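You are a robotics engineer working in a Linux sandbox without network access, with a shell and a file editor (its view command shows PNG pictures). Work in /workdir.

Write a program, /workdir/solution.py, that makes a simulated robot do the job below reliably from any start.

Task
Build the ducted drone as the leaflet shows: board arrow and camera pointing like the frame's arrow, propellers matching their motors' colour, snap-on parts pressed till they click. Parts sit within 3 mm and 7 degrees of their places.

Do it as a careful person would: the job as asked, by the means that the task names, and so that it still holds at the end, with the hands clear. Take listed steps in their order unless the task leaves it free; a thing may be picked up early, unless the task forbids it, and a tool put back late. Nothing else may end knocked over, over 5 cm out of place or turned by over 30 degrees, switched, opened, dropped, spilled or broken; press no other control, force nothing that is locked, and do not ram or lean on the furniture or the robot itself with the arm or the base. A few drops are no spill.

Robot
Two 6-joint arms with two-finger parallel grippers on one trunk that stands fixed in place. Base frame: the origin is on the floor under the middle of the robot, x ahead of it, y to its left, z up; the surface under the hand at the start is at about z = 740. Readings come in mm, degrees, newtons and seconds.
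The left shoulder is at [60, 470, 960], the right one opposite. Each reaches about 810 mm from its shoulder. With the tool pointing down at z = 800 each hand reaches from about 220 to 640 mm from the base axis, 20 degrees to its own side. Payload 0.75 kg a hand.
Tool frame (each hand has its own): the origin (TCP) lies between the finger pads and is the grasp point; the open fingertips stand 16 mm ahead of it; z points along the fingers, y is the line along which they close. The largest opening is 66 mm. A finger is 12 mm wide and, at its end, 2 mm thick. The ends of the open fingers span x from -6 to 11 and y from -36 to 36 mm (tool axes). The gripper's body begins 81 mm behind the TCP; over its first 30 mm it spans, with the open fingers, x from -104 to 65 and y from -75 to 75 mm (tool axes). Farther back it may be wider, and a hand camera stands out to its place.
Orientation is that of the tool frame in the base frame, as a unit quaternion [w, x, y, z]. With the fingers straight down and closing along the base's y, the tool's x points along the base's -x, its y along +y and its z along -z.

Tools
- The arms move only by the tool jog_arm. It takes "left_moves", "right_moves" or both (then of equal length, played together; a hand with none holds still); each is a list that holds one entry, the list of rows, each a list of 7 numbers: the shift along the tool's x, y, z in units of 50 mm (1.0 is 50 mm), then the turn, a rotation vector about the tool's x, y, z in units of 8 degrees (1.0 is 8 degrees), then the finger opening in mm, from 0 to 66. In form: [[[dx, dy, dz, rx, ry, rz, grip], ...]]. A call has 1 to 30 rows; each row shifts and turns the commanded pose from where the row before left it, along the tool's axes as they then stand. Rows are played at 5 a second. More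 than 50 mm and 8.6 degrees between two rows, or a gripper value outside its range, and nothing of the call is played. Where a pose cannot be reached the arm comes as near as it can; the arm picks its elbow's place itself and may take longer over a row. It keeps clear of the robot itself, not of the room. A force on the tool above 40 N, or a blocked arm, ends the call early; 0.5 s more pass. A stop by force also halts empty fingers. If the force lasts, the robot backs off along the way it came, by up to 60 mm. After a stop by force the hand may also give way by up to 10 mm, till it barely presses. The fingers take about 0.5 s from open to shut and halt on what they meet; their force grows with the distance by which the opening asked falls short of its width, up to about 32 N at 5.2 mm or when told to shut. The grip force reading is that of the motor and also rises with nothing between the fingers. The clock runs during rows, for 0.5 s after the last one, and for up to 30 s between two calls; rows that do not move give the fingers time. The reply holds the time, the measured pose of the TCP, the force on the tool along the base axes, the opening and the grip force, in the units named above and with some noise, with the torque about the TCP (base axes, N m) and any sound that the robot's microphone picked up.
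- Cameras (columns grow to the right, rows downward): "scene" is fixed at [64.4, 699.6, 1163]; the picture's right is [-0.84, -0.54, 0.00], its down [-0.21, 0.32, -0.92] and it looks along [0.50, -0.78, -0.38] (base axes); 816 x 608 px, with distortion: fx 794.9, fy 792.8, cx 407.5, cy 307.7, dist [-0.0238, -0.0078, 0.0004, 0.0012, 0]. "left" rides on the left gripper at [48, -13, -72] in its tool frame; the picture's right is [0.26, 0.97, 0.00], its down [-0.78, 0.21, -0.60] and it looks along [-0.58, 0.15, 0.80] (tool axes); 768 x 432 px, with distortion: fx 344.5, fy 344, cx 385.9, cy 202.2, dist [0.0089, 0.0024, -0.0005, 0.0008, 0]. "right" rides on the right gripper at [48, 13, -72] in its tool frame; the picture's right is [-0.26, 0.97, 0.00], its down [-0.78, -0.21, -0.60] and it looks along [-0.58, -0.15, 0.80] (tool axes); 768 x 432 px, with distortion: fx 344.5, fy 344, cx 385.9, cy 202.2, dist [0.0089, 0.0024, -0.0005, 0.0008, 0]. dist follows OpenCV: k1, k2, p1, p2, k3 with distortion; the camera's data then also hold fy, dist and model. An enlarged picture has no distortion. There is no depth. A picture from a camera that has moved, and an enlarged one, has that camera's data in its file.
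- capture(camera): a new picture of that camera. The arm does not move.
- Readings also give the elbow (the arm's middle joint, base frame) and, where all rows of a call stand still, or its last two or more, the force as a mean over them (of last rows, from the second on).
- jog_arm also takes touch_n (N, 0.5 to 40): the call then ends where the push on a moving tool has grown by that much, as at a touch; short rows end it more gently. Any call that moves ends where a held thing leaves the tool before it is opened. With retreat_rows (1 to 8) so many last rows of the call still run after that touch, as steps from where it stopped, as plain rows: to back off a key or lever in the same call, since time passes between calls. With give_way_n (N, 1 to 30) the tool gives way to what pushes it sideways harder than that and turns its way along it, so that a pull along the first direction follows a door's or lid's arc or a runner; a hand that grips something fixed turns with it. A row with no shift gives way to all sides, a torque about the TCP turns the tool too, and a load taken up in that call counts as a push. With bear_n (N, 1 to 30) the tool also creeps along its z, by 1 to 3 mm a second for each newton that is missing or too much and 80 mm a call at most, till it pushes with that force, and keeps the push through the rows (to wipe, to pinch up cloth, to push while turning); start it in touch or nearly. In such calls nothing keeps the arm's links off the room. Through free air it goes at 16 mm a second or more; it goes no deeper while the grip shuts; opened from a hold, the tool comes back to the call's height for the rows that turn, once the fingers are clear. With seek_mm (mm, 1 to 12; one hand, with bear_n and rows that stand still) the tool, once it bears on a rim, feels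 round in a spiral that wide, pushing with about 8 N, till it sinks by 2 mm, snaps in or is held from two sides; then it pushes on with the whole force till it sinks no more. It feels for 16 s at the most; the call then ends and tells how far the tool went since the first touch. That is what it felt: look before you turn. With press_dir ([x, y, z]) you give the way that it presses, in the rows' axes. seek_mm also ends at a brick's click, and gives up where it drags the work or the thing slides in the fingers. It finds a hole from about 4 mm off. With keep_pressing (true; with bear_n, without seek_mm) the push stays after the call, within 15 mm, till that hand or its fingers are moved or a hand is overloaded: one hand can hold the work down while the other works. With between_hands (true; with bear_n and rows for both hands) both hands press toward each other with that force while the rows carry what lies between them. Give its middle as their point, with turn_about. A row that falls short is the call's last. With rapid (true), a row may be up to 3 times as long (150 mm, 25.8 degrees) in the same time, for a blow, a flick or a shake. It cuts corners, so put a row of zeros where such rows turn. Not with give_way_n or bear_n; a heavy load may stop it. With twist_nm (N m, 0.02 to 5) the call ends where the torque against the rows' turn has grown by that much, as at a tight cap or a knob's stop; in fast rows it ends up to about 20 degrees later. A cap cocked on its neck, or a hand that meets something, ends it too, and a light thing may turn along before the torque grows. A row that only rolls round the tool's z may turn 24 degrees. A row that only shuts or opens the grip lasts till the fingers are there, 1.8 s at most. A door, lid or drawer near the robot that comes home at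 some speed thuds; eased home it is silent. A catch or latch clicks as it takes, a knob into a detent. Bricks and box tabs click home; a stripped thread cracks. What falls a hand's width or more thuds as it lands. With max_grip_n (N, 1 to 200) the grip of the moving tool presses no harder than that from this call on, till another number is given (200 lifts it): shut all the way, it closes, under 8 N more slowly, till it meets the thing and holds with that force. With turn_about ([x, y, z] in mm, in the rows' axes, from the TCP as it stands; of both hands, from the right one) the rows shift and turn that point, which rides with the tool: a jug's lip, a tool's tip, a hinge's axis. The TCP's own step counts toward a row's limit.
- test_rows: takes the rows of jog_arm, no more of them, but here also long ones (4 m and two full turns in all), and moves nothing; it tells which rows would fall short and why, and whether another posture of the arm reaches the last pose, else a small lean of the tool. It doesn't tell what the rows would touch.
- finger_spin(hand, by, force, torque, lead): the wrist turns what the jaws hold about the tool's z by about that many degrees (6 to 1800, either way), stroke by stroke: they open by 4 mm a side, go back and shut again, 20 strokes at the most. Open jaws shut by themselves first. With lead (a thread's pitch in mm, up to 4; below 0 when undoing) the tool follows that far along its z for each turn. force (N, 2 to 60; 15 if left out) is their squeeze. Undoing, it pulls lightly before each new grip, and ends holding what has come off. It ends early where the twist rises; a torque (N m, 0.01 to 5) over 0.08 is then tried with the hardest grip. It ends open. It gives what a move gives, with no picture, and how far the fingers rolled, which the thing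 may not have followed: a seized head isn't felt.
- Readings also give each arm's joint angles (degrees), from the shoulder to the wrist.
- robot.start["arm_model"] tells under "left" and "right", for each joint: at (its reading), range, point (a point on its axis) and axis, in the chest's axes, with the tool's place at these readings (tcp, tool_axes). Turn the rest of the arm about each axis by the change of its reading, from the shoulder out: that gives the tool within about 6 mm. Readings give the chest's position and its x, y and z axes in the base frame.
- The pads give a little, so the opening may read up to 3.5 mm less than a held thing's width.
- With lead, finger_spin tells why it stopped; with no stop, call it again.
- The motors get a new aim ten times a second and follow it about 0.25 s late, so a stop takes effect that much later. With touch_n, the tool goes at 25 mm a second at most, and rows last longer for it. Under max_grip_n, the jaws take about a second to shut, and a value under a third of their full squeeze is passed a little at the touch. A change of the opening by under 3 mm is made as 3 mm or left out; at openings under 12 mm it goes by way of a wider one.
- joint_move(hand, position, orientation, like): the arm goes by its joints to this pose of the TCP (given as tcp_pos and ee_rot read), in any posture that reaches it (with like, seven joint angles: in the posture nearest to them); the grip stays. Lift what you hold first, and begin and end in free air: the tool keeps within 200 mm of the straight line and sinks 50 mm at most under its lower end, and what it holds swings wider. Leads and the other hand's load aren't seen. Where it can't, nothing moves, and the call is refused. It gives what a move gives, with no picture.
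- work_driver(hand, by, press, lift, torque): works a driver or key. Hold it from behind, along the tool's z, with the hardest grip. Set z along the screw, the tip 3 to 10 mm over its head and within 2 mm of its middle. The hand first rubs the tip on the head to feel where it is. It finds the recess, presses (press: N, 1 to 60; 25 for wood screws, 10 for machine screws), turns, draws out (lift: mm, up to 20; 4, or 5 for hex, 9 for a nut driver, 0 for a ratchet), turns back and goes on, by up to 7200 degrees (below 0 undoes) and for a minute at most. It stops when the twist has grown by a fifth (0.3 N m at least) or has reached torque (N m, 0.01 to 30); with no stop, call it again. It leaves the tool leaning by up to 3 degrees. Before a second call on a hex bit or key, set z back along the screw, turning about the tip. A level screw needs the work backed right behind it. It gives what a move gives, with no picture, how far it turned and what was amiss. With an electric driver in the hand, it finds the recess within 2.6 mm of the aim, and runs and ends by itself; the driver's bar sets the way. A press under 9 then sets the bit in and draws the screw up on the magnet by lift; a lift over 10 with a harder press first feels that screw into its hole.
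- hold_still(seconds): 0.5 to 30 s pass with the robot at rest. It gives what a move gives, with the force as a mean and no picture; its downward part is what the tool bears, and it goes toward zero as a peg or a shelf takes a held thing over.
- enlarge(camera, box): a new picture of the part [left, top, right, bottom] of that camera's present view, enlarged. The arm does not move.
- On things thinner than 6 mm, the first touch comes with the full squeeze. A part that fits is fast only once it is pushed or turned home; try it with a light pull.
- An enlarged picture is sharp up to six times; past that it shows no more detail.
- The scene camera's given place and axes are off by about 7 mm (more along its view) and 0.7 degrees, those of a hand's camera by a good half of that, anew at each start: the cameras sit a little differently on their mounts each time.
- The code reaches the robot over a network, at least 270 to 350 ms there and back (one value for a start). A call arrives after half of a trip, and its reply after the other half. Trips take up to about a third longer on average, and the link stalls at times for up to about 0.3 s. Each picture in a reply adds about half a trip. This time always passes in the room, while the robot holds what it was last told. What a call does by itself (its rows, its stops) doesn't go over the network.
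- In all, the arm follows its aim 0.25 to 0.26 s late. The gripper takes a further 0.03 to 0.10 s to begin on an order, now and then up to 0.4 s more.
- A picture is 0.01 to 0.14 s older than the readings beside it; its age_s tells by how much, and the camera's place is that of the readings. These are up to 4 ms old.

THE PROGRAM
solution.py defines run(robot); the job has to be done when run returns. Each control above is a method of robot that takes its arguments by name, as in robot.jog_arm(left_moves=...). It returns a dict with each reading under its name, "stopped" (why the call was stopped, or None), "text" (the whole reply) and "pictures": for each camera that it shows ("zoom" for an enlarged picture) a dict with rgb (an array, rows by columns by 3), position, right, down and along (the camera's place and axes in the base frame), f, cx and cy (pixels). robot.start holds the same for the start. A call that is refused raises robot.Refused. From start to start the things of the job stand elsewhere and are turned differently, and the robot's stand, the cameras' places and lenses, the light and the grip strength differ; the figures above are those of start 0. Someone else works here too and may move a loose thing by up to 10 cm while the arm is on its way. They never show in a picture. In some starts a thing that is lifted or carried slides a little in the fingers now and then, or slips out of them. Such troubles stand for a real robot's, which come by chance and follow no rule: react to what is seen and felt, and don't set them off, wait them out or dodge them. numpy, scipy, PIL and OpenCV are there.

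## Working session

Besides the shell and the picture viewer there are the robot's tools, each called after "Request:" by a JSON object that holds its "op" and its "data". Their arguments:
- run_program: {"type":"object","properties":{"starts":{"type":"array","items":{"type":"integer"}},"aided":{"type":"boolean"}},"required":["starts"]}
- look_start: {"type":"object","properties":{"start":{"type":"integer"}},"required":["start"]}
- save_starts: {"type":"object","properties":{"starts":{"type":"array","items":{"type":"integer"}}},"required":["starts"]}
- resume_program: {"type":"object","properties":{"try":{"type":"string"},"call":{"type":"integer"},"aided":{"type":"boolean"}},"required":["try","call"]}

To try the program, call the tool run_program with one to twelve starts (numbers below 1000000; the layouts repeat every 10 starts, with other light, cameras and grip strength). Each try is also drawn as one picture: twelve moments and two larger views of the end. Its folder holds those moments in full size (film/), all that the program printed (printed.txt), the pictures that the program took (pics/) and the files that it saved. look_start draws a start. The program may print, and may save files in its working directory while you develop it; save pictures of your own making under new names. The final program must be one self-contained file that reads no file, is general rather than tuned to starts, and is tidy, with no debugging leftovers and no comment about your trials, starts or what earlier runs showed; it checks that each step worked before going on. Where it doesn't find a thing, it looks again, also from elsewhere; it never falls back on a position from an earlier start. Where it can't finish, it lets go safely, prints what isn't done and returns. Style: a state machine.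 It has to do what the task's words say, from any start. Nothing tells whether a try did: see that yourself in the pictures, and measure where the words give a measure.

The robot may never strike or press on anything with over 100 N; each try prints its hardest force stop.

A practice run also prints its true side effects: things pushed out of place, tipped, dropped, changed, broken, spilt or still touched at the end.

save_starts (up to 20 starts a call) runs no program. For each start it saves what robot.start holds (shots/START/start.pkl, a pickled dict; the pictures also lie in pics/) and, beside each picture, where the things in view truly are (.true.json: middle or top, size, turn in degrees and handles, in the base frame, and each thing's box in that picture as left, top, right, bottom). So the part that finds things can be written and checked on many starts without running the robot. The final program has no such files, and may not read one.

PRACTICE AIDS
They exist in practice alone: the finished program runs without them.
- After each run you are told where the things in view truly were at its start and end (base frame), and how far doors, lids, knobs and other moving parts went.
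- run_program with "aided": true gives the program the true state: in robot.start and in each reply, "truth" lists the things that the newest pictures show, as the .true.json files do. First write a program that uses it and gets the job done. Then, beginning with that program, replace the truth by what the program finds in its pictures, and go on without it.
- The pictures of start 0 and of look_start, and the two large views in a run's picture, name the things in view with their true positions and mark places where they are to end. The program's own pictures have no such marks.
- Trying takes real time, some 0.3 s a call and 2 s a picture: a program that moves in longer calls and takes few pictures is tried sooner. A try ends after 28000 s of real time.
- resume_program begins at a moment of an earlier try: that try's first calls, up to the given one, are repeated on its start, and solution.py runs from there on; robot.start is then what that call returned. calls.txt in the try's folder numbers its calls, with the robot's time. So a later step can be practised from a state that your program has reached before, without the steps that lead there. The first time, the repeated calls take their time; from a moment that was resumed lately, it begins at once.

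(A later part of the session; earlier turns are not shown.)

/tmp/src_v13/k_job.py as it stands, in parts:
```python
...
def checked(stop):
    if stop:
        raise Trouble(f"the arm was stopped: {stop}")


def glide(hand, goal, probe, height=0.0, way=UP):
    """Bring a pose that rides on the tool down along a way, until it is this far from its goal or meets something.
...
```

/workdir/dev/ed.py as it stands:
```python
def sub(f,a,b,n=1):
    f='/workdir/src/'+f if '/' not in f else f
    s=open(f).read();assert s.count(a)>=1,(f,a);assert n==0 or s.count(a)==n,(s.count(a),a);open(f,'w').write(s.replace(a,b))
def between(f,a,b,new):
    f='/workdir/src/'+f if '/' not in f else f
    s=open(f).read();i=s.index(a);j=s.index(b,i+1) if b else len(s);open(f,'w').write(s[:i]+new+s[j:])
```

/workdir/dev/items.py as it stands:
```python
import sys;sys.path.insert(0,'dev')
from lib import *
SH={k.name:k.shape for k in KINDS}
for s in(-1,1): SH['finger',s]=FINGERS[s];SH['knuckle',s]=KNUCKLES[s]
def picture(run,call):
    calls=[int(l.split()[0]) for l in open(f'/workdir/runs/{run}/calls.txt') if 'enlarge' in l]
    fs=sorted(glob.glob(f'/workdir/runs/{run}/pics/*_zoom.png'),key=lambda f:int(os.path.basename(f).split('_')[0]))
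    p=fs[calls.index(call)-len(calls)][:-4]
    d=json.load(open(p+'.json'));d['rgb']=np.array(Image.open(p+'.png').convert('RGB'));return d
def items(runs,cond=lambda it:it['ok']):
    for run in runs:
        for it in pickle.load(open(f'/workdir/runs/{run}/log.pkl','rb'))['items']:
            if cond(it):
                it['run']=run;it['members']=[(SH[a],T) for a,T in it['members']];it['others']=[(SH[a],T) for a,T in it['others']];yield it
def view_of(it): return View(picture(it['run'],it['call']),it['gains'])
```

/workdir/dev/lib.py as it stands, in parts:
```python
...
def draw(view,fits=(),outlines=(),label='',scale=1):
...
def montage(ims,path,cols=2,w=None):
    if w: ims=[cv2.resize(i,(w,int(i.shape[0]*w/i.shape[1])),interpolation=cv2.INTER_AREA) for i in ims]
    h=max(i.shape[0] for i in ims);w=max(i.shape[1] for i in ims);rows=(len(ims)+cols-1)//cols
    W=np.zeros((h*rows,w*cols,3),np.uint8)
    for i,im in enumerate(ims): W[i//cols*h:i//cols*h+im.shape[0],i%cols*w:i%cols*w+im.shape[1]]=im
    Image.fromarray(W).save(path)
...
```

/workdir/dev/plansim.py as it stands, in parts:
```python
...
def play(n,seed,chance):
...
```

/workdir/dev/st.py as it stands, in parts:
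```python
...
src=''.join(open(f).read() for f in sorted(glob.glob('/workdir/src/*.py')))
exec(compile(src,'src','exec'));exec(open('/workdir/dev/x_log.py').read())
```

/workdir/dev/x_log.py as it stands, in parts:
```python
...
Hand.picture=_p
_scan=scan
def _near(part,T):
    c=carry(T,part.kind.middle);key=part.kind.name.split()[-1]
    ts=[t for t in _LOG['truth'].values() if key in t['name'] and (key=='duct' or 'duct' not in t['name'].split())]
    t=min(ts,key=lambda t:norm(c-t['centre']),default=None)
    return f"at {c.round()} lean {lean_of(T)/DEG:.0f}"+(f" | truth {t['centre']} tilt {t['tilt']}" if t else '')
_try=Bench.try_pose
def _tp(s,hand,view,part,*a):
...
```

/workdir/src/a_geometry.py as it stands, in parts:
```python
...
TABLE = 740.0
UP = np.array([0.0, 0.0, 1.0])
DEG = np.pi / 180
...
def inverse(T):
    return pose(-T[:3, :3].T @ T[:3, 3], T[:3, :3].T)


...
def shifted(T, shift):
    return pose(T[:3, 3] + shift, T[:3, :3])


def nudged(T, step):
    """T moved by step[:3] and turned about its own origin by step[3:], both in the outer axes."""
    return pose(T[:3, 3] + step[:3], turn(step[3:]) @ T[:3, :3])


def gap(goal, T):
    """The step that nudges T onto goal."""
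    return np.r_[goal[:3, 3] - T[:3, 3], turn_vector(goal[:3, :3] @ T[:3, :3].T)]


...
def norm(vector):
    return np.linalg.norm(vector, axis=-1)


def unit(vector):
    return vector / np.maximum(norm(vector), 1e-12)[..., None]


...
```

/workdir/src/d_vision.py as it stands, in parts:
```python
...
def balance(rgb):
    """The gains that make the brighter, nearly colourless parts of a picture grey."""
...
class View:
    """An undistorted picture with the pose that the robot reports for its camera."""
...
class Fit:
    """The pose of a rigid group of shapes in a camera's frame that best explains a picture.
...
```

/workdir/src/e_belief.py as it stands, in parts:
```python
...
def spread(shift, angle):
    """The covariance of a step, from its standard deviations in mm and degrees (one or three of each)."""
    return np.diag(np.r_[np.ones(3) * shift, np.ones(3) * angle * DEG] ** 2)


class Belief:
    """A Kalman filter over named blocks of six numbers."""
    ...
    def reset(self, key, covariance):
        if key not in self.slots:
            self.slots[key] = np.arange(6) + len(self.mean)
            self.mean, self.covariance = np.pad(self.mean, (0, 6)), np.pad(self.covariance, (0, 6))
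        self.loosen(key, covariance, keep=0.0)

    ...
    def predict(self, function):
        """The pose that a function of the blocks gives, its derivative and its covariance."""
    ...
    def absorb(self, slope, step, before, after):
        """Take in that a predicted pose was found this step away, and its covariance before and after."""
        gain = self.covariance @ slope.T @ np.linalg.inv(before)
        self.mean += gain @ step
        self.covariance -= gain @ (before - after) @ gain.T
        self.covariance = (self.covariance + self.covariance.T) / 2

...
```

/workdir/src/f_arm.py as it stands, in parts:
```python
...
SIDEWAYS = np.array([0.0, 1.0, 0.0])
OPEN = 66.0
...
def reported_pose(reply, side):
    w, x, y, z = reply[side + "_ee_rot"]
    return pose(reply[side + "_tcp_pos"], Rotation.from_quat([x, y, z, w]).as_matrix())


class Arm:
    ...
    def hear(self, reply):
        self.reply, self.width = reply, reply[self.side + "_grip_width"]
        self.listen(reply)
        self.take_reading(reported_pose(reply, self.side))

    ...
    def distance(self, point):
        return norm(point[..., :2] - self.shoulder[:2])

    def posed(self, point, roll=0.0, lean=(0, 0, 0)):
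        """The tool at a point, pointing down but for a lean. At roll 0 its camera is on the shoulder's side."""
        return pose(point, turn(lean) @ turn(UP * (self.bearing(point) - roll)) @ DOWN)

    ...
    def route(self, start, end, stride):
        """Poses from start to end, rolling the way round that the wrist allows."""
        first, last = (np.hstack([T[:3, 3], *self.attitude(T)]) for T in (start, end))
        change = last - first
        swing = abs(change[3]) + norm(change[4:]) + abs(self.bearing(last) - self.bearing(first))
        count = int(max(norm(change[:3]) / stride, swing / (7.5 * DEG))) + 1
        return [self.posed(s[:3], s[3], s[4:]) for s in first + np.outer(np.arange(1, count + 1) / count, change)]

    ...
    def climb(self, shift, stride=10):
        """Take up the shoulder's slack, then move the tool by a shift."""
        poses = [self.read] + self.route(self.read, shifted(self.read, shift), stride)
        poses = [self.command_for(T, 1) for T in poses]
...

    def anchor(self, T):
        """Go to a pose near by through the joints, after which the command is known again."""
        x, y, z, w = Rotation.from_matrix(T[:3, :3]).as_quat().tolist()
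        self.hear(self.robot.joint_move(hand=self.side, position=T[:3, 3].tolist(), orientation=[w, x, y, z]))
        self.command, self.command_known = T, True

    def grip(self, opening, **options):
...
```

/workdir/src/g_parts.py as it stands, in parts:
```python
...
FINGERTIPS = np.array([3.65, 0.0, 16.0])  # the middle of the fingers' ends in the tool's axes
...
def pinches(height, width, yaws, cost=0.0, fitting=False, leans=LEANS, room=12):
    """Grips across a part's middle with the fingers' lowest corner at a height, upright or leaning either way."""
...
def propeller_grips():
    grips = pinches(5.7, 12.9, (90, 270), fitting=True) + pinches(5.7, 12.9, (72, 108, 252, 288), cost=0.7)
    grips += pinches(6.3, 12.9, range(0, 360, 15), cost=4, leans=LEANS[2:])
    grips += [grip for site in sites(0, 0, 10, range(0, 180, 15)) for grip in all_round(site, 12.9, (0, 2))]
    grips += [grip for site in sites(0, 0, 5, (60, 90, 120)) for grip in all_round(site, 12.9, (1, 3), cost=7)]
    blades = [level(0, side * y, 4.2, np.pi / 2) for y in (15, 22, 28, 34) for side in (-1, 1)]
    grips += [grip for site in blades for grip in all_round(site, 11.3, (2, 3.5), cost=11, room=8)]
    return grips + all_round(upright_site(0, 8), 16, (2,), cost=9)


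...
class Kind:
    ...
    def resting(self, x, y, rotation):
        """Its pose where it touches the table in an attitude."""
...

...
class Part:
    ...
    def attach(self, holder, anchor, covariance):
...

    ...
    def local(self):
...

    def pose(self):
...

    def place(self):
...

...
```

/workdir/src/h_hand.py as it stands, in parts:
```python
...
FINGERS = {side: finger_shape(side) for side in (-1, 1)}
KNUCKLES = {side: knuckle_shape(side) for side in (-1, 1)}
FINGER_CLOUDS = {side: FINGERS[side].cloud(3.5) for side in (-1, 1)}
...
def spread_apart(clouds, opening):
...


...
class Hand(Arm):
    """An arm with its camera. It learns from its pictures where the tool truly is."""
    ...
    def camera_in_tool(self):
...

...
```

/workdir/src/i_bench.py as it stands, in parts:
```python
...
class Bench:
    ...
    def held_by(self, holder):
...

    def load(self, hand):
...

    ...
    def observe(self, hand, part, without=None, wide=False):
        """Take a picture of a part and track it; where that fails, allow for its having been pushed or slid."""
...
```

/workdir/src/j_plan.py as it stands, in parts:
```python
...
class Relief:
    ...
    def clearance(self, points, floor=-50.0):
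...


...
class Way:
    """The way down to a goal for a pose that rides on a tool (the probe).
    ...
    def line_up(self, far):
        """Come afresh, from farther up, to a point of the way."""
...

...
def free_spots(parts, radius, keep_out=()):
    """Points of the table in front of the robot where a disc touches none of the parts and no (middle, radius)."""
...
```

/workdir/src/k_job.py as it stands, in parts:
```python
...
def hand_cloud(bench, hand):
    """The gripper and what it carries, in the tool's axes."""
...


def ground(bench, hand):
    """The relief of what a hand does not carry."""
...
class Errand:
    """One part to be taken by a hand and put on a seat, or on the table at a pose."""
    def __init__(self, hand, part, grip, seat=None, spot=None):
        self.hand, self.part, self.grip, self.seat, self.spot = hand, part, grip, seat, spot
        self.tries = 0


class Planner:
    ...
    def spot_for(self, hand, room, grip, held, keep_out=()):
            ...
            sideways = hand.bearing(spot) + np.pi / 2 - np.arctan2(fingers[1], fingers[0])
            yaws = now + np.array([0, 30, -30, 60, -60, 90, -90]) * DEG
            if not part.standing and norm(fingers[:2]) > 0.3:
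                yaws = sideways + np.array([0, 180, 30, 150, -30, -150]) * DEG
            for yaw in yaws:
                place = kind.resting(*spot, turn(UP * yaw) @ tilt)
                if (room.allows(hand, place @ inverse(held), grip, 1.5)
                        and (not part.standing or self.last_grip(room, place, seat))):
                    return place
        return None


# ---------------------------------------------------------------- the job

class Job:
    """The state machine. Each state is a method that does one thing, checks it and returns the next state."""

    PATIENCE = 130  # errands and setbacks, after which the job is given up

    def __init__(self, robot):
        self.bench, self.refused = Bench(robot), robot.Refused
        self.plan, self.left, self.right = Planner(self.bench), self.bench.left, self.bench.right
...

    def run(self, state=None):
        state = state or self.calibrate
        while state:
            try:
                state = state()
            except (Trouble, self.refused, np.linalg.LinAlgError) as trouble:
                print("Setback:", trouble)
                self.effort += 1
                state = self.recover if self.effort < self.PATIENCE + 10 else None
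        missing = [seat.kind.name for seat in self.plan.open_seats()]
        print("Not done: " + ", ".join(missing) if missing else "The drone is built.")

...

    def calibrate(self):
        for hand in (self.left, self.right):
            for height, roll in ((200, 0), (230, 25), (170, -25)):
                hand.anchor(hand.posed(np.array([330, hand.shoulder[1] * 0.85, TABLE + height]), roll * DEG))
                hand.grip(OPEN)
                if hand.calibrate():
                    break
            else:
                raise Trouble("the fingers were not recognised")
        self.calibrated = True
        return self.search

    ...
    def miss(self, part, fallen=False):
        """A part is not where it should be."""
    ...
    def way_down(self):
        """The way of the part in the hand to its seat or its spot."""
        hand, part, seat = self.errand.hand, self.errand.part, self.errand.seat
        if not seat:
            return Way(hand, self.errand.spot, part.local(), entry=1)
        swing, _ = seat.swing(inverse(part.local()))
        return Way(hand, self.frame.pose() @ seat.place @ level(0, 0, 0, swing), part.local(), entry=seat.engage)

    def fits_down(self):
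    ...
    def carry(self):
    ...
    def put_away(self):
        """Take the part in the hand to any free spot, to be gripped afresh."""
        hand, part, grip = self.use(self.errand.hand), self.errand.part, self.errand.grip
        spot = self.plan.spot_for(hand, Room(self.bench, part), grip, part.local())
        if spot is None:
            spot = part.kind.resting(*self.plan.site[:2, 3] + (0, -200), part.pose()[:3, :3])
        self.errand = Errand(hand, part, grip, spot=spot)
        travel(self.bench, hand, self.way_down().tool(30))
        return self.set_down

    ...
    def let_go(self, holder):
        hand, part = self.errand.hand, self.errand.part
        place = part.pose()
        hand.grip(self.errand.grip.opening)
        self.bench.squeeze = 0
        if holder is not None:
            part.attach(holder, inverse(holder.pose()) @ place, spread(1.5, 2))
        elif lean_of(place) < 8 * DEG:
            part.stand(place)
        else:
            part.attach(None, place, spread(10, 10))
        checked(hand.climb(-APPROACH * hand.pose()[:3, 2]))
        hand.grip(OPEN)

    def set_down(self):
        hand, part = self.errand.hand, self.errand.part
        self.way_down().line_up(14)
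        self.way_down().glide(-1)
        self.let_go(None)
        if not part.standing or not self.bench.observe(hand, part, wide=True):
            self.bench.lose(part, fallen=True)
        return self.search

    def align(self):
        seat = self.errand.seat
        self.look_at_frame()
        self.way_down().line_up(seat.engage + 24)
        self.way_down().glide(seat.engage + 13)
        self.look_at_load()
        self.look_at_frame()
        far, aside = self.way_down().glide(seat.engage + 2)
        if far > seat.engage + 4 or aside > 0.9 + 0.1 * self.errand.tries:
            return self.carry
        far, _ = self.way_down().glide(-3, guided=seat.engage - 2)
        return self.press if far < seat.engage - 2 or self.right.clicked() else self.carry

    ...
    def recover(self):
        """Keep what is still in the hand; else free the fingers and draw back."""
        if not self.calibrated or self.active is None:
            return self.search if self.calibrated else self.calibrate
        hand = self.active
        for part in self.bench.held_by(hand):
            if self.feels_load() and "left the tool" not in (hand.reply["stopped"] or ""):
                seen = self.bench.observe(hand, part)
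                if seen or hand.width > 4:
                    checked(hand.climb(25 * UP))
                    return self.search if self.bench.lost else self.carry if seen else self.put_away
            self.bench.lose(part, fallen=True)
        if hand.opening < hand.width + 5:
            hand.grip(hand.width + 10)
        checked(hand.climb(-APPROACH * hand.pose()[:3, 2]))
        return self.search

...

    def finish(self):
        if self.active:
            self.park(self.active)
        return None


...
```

```bash
cd /workdir; cat > dev/calset.py <<'E'
exec(open('/workdir/dev/items.py').read())
def calset():
    seen=set()
    for d in sorted(glob.glob('/workdir/runs/0*/log.pkl'),reverse=True):
        run=d.split('/')[-2];st=run.split('start')[1]
        if st in seen: continue
        try:
            mv={m[0]:m for m in pickle.load(open(d,'rb'))['moves']}
            if mv[1][1]!='joint_move' or mv[4][1]!='joint_move' or mv[4][2]['hand']!='right': print('skip',run);continue
            out=[]
            for side,c in (('left',3),('right',6)):
                p=picture(run,c);o=mv[c-1][3];v=View(p);v.rgb*=np.float32(balance(v.rgb))
                out.append((run,side,v,inverse(reported_pose(o,side))@v.read,o[side+'_grip_width']))
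            seen.add(st);yield from out
        except Exception as e: print('err',run,repr(e)[:60])
def fingers(shapes,w): return [(shapes[s],pose(s*w/2*SIDEWAYS)) for s in (-1,1)]
E
cat > /tmp/t3.py <<'E'
exec(open('/workdir/dev/calset.py').read())
ims=[]
for run,side,v,mount,w in calset():
    B=Belief();B.reset('m',spread(4,.4));guess,slope,before=B.predict(lambda:inverse(nudged(mount,B['m'])));before=before+spread(.2,.12);found=guess
    for reaches in ((40,24),(16,8),(4,)):
        kn=[(s,found@T) for s,T in fingers(KNUCKLES,w)]
        f=Fit(v,fingers(FINGERS,w),guess,before,kn,v.read[2,:3],reaches,found);found=f.pose
    o=f.outline;g=gap(inverse(found),mount)
    print(run,side,f'{f.quality:.2f}',[round(float(f.hits[o.body==b].mean()),2) for b in (0,1)],g[:3],g[3:]/DEG,np.sqrt(np.diag(f.covariance))[:3])
    ims.append((f.quality,draw(v,[f],label=f'{run} {side} {f.quality:.2f}')))
ims.sort(key=lambda t:t[0]);montage([i for _,i in ims[:4]],'/tmp/a.png')
E
python3 /tmp/t3.py
```

```text
020_start29 left 0.78 [0.74, 0.81] [-0.84  1.58 -0.55] [0.02 0.13 0.98] [0.07 0.08 0.18]
020_start29 right 0.86 [0.92, 0.86] [1.09 0.05 1.56] [ 0.36 -0.05  0.09] [0.07 0.07 0.16]
020_start26 left 0.84 [0.88, 0.85] [ 3.66 -2.02 -5.86] [ 0.45  0.24 -0.11] [0.07 0.08 0.18]
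020_start26 right 0.86 [0.95, 0.82] [-0.78 -2.31  1.49] [ 0.17  0.17 -0.13] [0.07 0.07 0.15]
020_start21 left 0.80 [0.8, 0.82] [-1.9   3.15  0.86] [-0.33  0.37 -0.36] [0.06 0.07 0.16]
020_start21 right 0.87 [0.94, 0.85] [ 0.19 -0.79 -2.1 ] [ 0.36  0.05 -0.1 ] [0.07 0.07 0.16]
020_start20 left 0.79 [0.8, 0.79] [2.45 2.72 5.95] [ 0.17  0.12 -0.03] [0.07 0.07 0.16]
020_start20 right 0.83 [0.9, 0.81] [-1.31  4.66 -1.74] [ 0.12  0.38 -0.04] [0.06 0.07 0.17]
020_start11 left 0.80 [0.82, 0.78] [-5.26  3.64  6.76] [-0.16  0.1  -0.29] [0.06 0.07 0.14]
020_start11 right 0.85 [0.93, 0.82] [-0.45 -1.52  2.77] [-0.37 -0.36  0.44] [0.07 0.07 0.15]
020_start10 left 0.81 [0.84, 0.83] [ 1.7  -1.73 -3.15] [-0.01  0.03 -0.25] [0.07 0.08 0.17]
020_start10 right 0.87 [0.93, 0.85] [-2.53  2.08  1.65] [-0.06 -0.01  0.15] [0.06 0.07 0.15]
019_start7 left 0.85 [0.86, 0.87] [ 1.72  1.21 -1.9 ] [-0.17 -0.22 -0.13] [0.07 0.07 0.16]
019_start7 right 0.88 [0.94, 0.87] [1.47 4.15 0.73] [-0.24  0.31 -0.13] [0.07 0.07 0.17]
019_start5 left 0.83 [0.86, 0.84] [ 3.69  0.31 -7.76] [-0.1  -0.11 -0.19] [0.07 0.08 0.18]
019_start5 right 0.90 [0.95, 0.9] [ 1.3   4.15 -6.39] [-0.03 -0.14 -0.21] [0.07 0.08 0.18]
019_start3 left 0.83 [0.84, 0.83] [ 6.18  0.35 -7.4 ] [ 0.24 -0.16 -0.87] [0.07 0.08 0.19]
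019_start3 right 0.87 [0.93, 0.85] [ 2.31  1.74 -0.14] [-0.19 -0.48 -0.11] [0.07 0.07 0.17]
019_start2 left 0.83 [0.85, 0.83] [ 4.54 -2.44 -3.02] [-0.19  0.25 -0.15] [0.07 0.08 0.18]
019_start2 right 0.86 [0.92, 0.83] [-3.95  2.55  1.86] [-0.62 -0.42  0.2 ] [0.06 0.07 0.15]
018_start16 left 0.85 [0.85, 0.89] [-2.3   2.34 -8.  ] [-0.    0.05 -0.29] [0.07 0.08 0.17]
018_start16 right 0.91 [0.93, 0.88] [ 6.43  2.41 -1.63] [0.08 0.25 0.26] [0.08 0.07 0.18]
018_start15 left 0.84 [0.87, 0.84] [ 1.09 -1.41  3.26] [-0.09 -0.34 -0.21] [0.07 0.07 0.16]
018_start15 right 0.88 [0.92, 0.85] [ 1.14  1.29 -7.09] [ 0.44 -0.   -0.06] [0.07 0.08 0.18]
018_start14 left 0.82 [0.84, 0.81] [ 3.37  2.06 -0.77] [ 0.09 -0.43 -0.31] [0.07 0.08 0.17]
018_start14 right 0.88 [0.93, 0.85] [-3.11 -0.93 -1.1 ] [ 0.06 -0.08 -0.24] [0.06 0.07 0.15]
017_start17 left 0.82 [0.83, 0.81] [ 2.52  5.47 -2.35] [-0.04  0.35 -0.15] [0.07 0.08 0.17]
017_start17 right 0.85 [0.93, 0.82] [-2.12 -2.14  2.12] [ 0.06  0.24 -0.08] [0.06 0.07 0.15]
017_start13 left 0.83 [0.84, 0.87] [-1.16 -1.46  4.94] [-0.01 -0.12 -0.22] [0.06 0.07 0.15]
017_start13 right 0.87 [0.93, 0.84] [-3.52  0.89  1.2 ] [-0.11  0.15 -0.07] [0.06 0.07 0.15]
017_start12 left 0.82 [0.85, 0.81] [-5.6   0.71  5.83] [-0.1   0.08 -0.12] [0.06 0.07 0.14]
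017_start12 right 0.87 [0.92, 0.84] [-4.2  -3.9  -2.53] [ 0.08 -0.04  0.03] [0.06 0.07 0.15]
016_start4 left 0.85 [0.84, 0.87] [-2.18  2.41 -0.17] [-0.29  0.04 -0.17] [0.06 0.07 0.15]
016_start4 right 0.88 [0.93, 0.86] [ 4.03  2.25 -9.8 ] [ 0.27 -0.2  -0.11] [0.07 0.08 0.19]
016_start1 left 0.85 [0.84, 0.89] [-4.18 -5.45  1.61] [ 0.18  0.06 -0.46] [0.06 0.07 0.16]
016_start1 right 0.86 [0.91, 0.85] [-5.32 -1.84  6.01] [-0.46 -0.32  0.17] [0.06 0.07 0.14]
016_start0 left 0.85 [0.87, 0.85] [-3.39 -0.82  2.91] [ 0.05  0.13 -0.18] [0.06 0.07 0.15]
016_start0 right 0.90 [0.94, 0.87] [ 3.39 -1.2  -0.5 ] [-0.21  0.65  0.18] [0.07 0.07 0.17]
```

View /tmp/a.png

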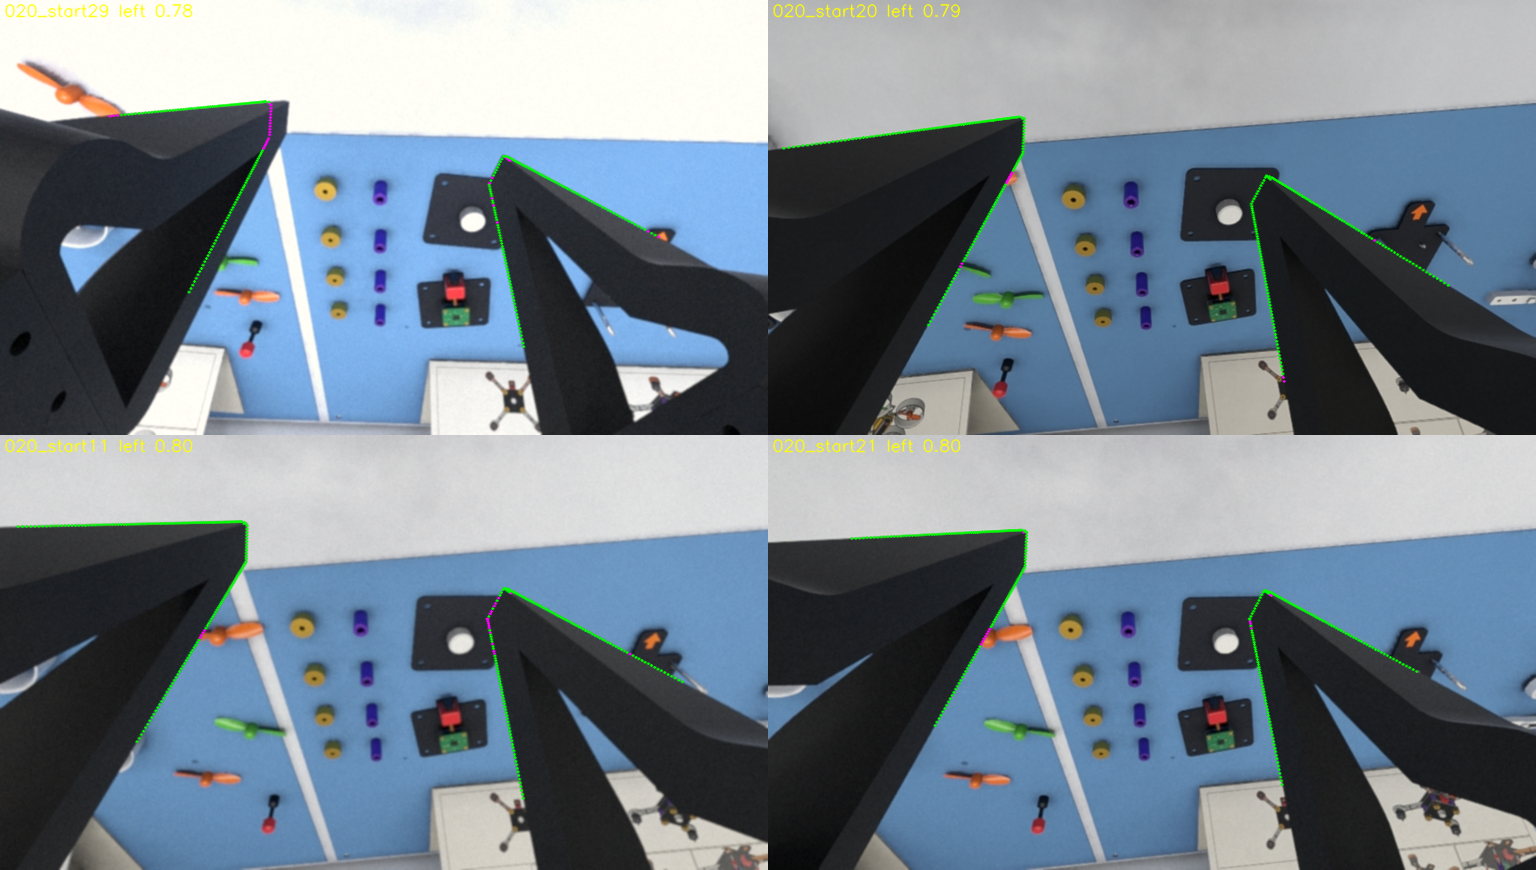

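```bash
cd /workdir; cat > /tmp/t3.py <<'E'
exec(open('/workdir/dev/calset.py').read())
import time
for run,side,v,mount,w in calset():
    B=Belief();B.reset('m',spread(4,.4));guess,slope,before=B.predict(lambda:inverse(nudged(mount,B['m'])));before=before+spread(.2,.12);out=[];t=time.time()
    for d in (-12,-6,0,6,12):
        found=shifted(guess,d*unit(carry(guess,FINGERTIPS)))
        for reaches in ((40,24),(16,8),(4,)):
            kn=[(s,found@T) for s,T in fingers(KNUCKLES,w)]
            f=Fit(v,fingers(FINGERS,w),guess,before,kn,v.read[2,:3],reaches,found);found=f.pose
        out.append((f.quality,gap(inverse(found),mount)[:3]))
    print(run,side,' '.join(f'{q:.2f}/{g[2]:.1f}' for q,g in out),max(out,key=lambda o:o[0])[1],f'{time.time()-t:.1f}')
E
python3 /tmp/t3.py
```

```text
020_start29 left 0.78/-0.6 0.77/-0.5 0.78/-0.6 0.77/-0.6 0.81/-7.5 [ 1.   -2.65 -7.52] 0.1
020_start29 right 0.86/1.6 0.86/1.6 0.86/1.6 0.86/1.6 0.86/1.6 [1.11 0.05 1.57] 0.1
020_start26 left 0.78/1.2 0.84/-5.9 0.84/-5.9 0.84/-5.8 0.84/-5.9 [ 3.64 -2.03 -5.86] 0.1
020_start26 right 0.86/1.5 0.86/1.5 0.86/1.5 0.86/1.5 0.86/1.5 [-0.78 -2.32  1.48] 0.2
020_start21 left 0.80/0.9 0.80/0.9 0.80/0.9 0.80/0.9 0.80/0.9 [-1.9   3.15  0.86] 0.1
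020_start21 right 0.87/-2.1 0.87/-2.1 0.87/-2.1 0.87/-2.1 0.87/-2.1 [ 0.19 -0.79 -2.1 ] 0.1
020_start20 left 0.79/5.9 0.79/5.9 0.79/5.9 0.79/5.9 0.79/5.9 [2.45 2.72 5.95] 0.1
020_start20 right 0.72/4.7 0.83/-1.8 0.83/-1.7 0.83/-1.7 0.83/-1.8 [-1.3   4.65 -1.76] 0.1
020_start11 left 0.80/6.8 0.80/6.8 0.80/6.8 0.80/6.8 0.80/6.8 [-5.25  3.64  6.77] 0.1
020_start11 right 0.85/2.8 0.85/2.8 0.85/2.8 0.85/2.8 0.85/2.8 [-0.45 -1.52  2.77] 0.1
020_start10 left 0.82/-3.1 0.81/-3.1 0.81/-3.2 0.81/-3.2 0.81/-3.1 [ 1.7  -1.73 -3.15] 0.1
020_start10 right 0.87/1.7 0.87/1.7 0.87/1.6 0.87/1.7 0.87/1.7 [-2.53  2.08  1.65] 0.1
019_start7 left 0.85/-1.9 0.85/-1.9 0.85/-1.9 0.85/-1.9 0.85/-1.9 [ 1.73  1.21 -1.88] 0.1
019_start7 right 0.82/7.2 0.88/0.7 0.88/0.7 0.88/0.7 0.88/0.7 [1.48 4.14 0.73] 0.1
019_start5 left 0.83/-7.7 0.83/-7.7 0.83/-7.8 0.83/-7.7 0.83/-7.7 [ 3.74  0.31 -7.73] 0.1
019_start5 right 0.85/0.4 0.85/0.4 0.90/-6.4 0.90/-6.4 0.90/-6.4 [ 1.28  4.15 -6.4 ] 0.1
019_start3 left 0.82/-7.4 0.83/-7.4 0.83/-7.4 0.83/-7.4 0.82/-7.4 [ 6.18  0.35 -7.4 ] 0.1
019_start3 right 0.86/-0.1 0.87/-0.1 0.87/-0.1 0.87/-0.1 0.87/-0.1 [ 2.31  1.74 -0.14] 0.1
019_start2 left 0.80/3.9 0.83/-3.0 0.83/-3.0 0.82/-3.0 0.82/-3.0 [ 4.53 -2.45 -3.02] 0.1
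019_start2 right 0.86/1.9 0.86/1.9 0.86/1.9 0.86/1.9 0.86/1.9 [-3.95  2.54  1.86] 0.2
018_start16 left 0.86/-8.0 0.86/-8.0 0.85/-8.0 0.86/-8.0 0.86/-8.0 [-2.35  2.33 -8.  ] 0.1
018_start16 right 0.83/5.0 0.91/-1.7 0.91/-1.6 0.91/-1.6 0.91/-1.6 [ 6.42  2.43 -1.64] 0.1
018_start15 left 0.84/3.3 0.84/3.3 0.84/3.3 0.84/3.3 0.84/3.3 [ 1.09 -1.41  3.26] 0.1
018_start15 right 0.88/-7.1 0.88/-7.1 0.88/-7.1 0.88/-7.1 0.88/-7.1 [ 1.14  1.27 -7.08] 0.1
018_start14 left 0.82/-0.8 0.82/-0.8 0.82/-0.8 0.82/-0.8 0.82/-0.8 [ 3.37  2.06 -0.77] 0.1
018_start14 right 0.88/-1.1 0.88/-1.1 0.88/-1.1 0.88/-1.1 0.88/-1.1 [-3.12 -0.93 -1.09] 0.2
017_start17 left 0.82/-2.4 0.82/-2.4 0.82/-2.3 0.82/-2.4 0.83/-2.4 [ 2.51  5.45 -2.35] 0.1
017_start17 right 0.85/2.1 0.85/2.1 0.85/2.1 0.85/2.1 0.85/2.1 [-2.12 -2.14  2.12] 0.1
017_start13 left 0.83/4.9 0.83/4.9 0.83/4.9 0.83/4.9 0.83/4.9 [-1.15 -1.45  4.94] 0.1
017_start13 right 0.87/1.2 0.87/1.2 0.87/1.2 0.87/1.2 0.87/1.2 [-3.52  0.89  1.2 ] 0.2
017_start12 left 0.82/5.8 0.82/5.8 0.82/5.8 0.82/5.8 0.82/5.8 [-5.6   0.71  5.84] 0.2
017_start12 right 0.87/-2.5 0.87/-2.5 0.87/-2.5 0.87/-2.5 0.87/-2.5 [-4.2  -3.9  -2.53] 0.1
016_start4 left 0.85/-0.2 0.85/-0.2 0.85/-0.2 0.85/-0.2 0.85/-0.2 [-2.17  2.41 -0.17] 0.1
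016_start4 right 0.78/-2.6 0.88/-9.8 0.88/-9.8 0.88/-9.8 0.88/-9.8 [ 4.01  2.27 -9.79] 0.1
016_start1 left 0.85/1.7 0.85/1.6 0.85/1.6 0.85/1.6 0.85/1.6 [-4.19 -5.45  1.61] 0.2
016_start1 right 0.86/6.0 0.86/6.0 0.86/6.0 0.86/6.0 0.86/6.0 [-5.31 -1.85  6.  ] 0.2
016_start0 left 0.85/2.9 0.84/2.9 0.85/2.9 0.85/2.9 0.85/2.9 [-3.4  -0.81  2.91] 0.1
016_start0 right 0.90/-0.5 0.90/-0.5 0.90/-0.5 0.90/-0.5 0.90/-0.5 [ 3.39 -1.22 -0.51] 0.1
```

```bash
cd /workdir; cat > /tmp/e.py <<'E'
exec(open('/workdir/dev/ed.py').read())
between('h_hand.py','    def calibrate(self):',None,'''    def sight_fingers(self, opening):
        """Take a picture of the fingers at an opening. Gives a function that fits the tool's pose to it."""
        self.grip(opening)
        view, fingers, knuckles = self.picture(), self.fingers(FINGERS), self.fingers(KNUCKLES)
        gains = balance(view.rgb)
        view.rgb *= np.float32(gains)
        self.gains = self.gains * gains

        def fitted(guess, covariance, start, stages):
            for reaches in stages:
                hiding = [(shape, start @ T) for shape, T in knuckles]
                fit = Fit(view, fingers, guess, covariance, hiding, view.read[2, :3], reaches, start)
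                start = fit.pose
            return fit

        return fitted

    def calibrate(self):
        """Find the white balance, and where the camera sits: from the open fingers, checked on the narrowed ones."""
        narrow, wide = self.sight_fingers(20), self.sight_fingers(OPEN)
        guess, slope, before = self.belief.predict(lambda: inverse(self.camera_in_tool()))
        before, ray = before + spread(0.2, 0.12), unit(carry(guess, FINGERTIPS))
        fits = [wide(guess, before, shifted(guess, depth * ray), ((40, 24), (16, 8), (4,))) for depth in range(-6, 19, 4)]
        qualities = [min(fit.quality, narrow(fit.pose, spread(0.15, 0.05), fit.pose, ((4,),)).quality) for fit in fits]
        best = fits[np.argmax(qualities)]
        if max(qualities) > 0.6:
            self.belief.absorb(slope, gap(best.pose, guess), before, best.covariance)
        return max(qualities) > 0.6
''')
sub('k_job.py','''                hand.grip(OPEN)
                if hand.calibrate():''','''                if hand.calibrate():''')
sub('g_parts.py','pinches(6.3, 12.9, range(0, 360, 15)','pinches(7.9, 12.9, range(0, 360, 15)')
sub('/workdir/dev/x_log.py','''_scan=scan
''','''_scan=scan
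_cal=Hand.calibrate
def _c(s):
    _LOG['fits']=[];r=_cal(s);fs=_LOG['fits'];n=len(fs)//4
    print('  CAL',s.side,r,' '.join(f'{a.quality:.2f}/{b.quality:.2f}/{a.pose[2,3]:.1f}' for a,b in zip(fs[2:3*n:3],fs[3*n:])),s.belief[s,'mount']/_U);return r
Hand.calibrate=_c
''')
E
python3 /tmp/e.py
```

```text
(no output)
```

```bash
cd /workdir; cat > /tmp/e.py <<'E'
exec(open('/workdir/dev/ed.py').read())
F='k_job.py'
sub(F,'''        self.tries = 0
''','''        self.tries, self.clung = 0, False
''')
sub(F,'''                    return place
        return None

''','''                    return place
        return None

    def any_spot(self, hand, part):
        """Where to lay a part down under upright fingers: near by, and as free of the others as can be."""
        others = [other for other in self.bench.parts if other not in self.bench.load(hand)]
        spots = free_spots([], 0)
        spots = spots[(hand.distance(spots) < 520) & (hand.distance(spots) > 330)]
        room = [np.minimum(norm(spots - other.place()[:2]) - other.kind.radius - part.kind.size, 18) for other in others]
        spot = spots[np.argmax(np.min(room, 0) - norm(spots - part.place()[:2]) / 100)]
        return part.kind.resting(*spot, (hand.posed(np.r_[spot, TABLE]) @ part.local())[:3, :3])

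''')
between(F,'''    def run(self, state=None):''','''        missing = [seat''','''    def run(self, state=None):
        state = state or self.calibrate
        while state:
            try:
                state = state()
            except (Trouble, self.refused, np.linalg.LinAlgError) as trouble:
                print("Setback:", trouble)
                self.effort += 1
                spare = self.PATIENCE + 10 - self.effort
                state = self.recover if spare > 0 else self.abandon if spare > -3 else None
''')
sub(F,'''        if not seat:
            return Way(hand, self.errand.spot, part.local(), entry=1)
''','''        if not seat:
            fingers = carry(self.errand.spot @ inverse(part.local()), spread_apart(FINGER_CLOUDS, hand.width))
            spot = shifted(self.errand.spot, UP * max(TABLE + 2 - fingers[:, 2].min(), 0))
            return Way(hand, spot, part.local(), entry=1)
''')
sub(F,'''        if spot is None:
            spot = part.kind.resting(*self.plan.site[:2, 3] + (0, -200), part.pose()[:3, :3])
        self.errand = Errand(hand, part, grip, spot=spot)
''','''        self.errand = Errand(hand, part, grip, spot=self.plan.any_spot(hand, part) if spot is None else spot)
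''')
sub(F,'''        hand.grip(self.errand.grip.opening)
        self.bench.squeeze = 0
''','''        for opening in [self.errand.grip.opening, 0] * 3 * self.errand.clung + [self.errand.grip.opening]:
            hand.grip(opening)
        self.bench.squeeze = 0
''')
between(F,'''    def set_down(self):''','''    def align(self):''','''    def set_down(self):
        hand, part, held = self.errand.hand, self.errand.part, self.errand.part.local()
        self.way_down().line_up(14)
        self.way_down().glide(-1)
        self.let_go(None)
        if part.standing and self.bench.observe(hand, part, wide=True):
            return self.search
        hand.grip(0)
        if hand.width > 4 and self.errand.tries < 8:
            part.attach(hand, held, spread(2, 5))
            self.errand.clung = True
            return self.carry
        hand.grip(OPEN)
        return self.miss(part, fallen=True)

''')
sub(F,'''                    checked(hand.climb(25 * UP))
''','''                    checked(hand.climb(np.clip(TABLE + 150 - hand.pose()[2, 3], 1, 25) * UP))
''')
sub(F,'''    def finish(self):''','''    def abandon(self):
        """With no orderly way left: lower what the hand holds where it is, and let go."""
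        hand = self.active
        if hand and self.bench.held_by(hand):
            room = ground(self.bench, hand).clearance(carry(hand.pose(), hand_cloud(self.bench, hand)), 0)
            hand.play(hand.route(hand.command, shifted(hand.command, -max(room - 3, 0) * UP), 8), 2, touch_n=10)
            self.let_go(None)
        return self.finish

    def finish(self):''')
E
python3 /tmp/e.py; python3 dev/build.py dev/x_log.py; sed -n '/def let_go/,/def align/p' src/k_job.py
```

```text
2370 lines
    def let_go(self, holder):
        hand, part = self.errand.hand, self.errand.part
        place = part.pose()
        for opening in [self.errand.grip.opening, 0] * 3 * self.errand.clung + [self.errand.grip.opening]:
            hand.grip(opening)
        self.bench.squeeze = 0
        if holder is not None:
            part.attach(holder, inverse(holder.pose()) @ place, spread(1.5, 2))
        elif lean_of(place) < 8 * DEG:
            part.stand(place)
        else:
            part.attach(None, place, spread(10, 10))
        checked(hand.climb(-APPROACH * hand.pose()[:3, 2]))
        hand.grip(OPEN)

    def set_down(self):
        hand, part, held = self.errand.hand, self.errand.part, self.errand.part.local()
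        self.way_down().line_up(14)
        self.way_down().glide(-1)
        self.let_go(None)
        if part.standing and self.bench.observe(hand, part, wide=True):
            return self.search
        hand.grip(0)
        if hand.width > 4 and self.errand.tries < 8:
            part.attach(hand, held, spread(2, 5))
            self.errand.clung = True
            return self.carry
        hand.grip(OPEN)
        return self.miss(part, fallen=True)

    def align(self):
```

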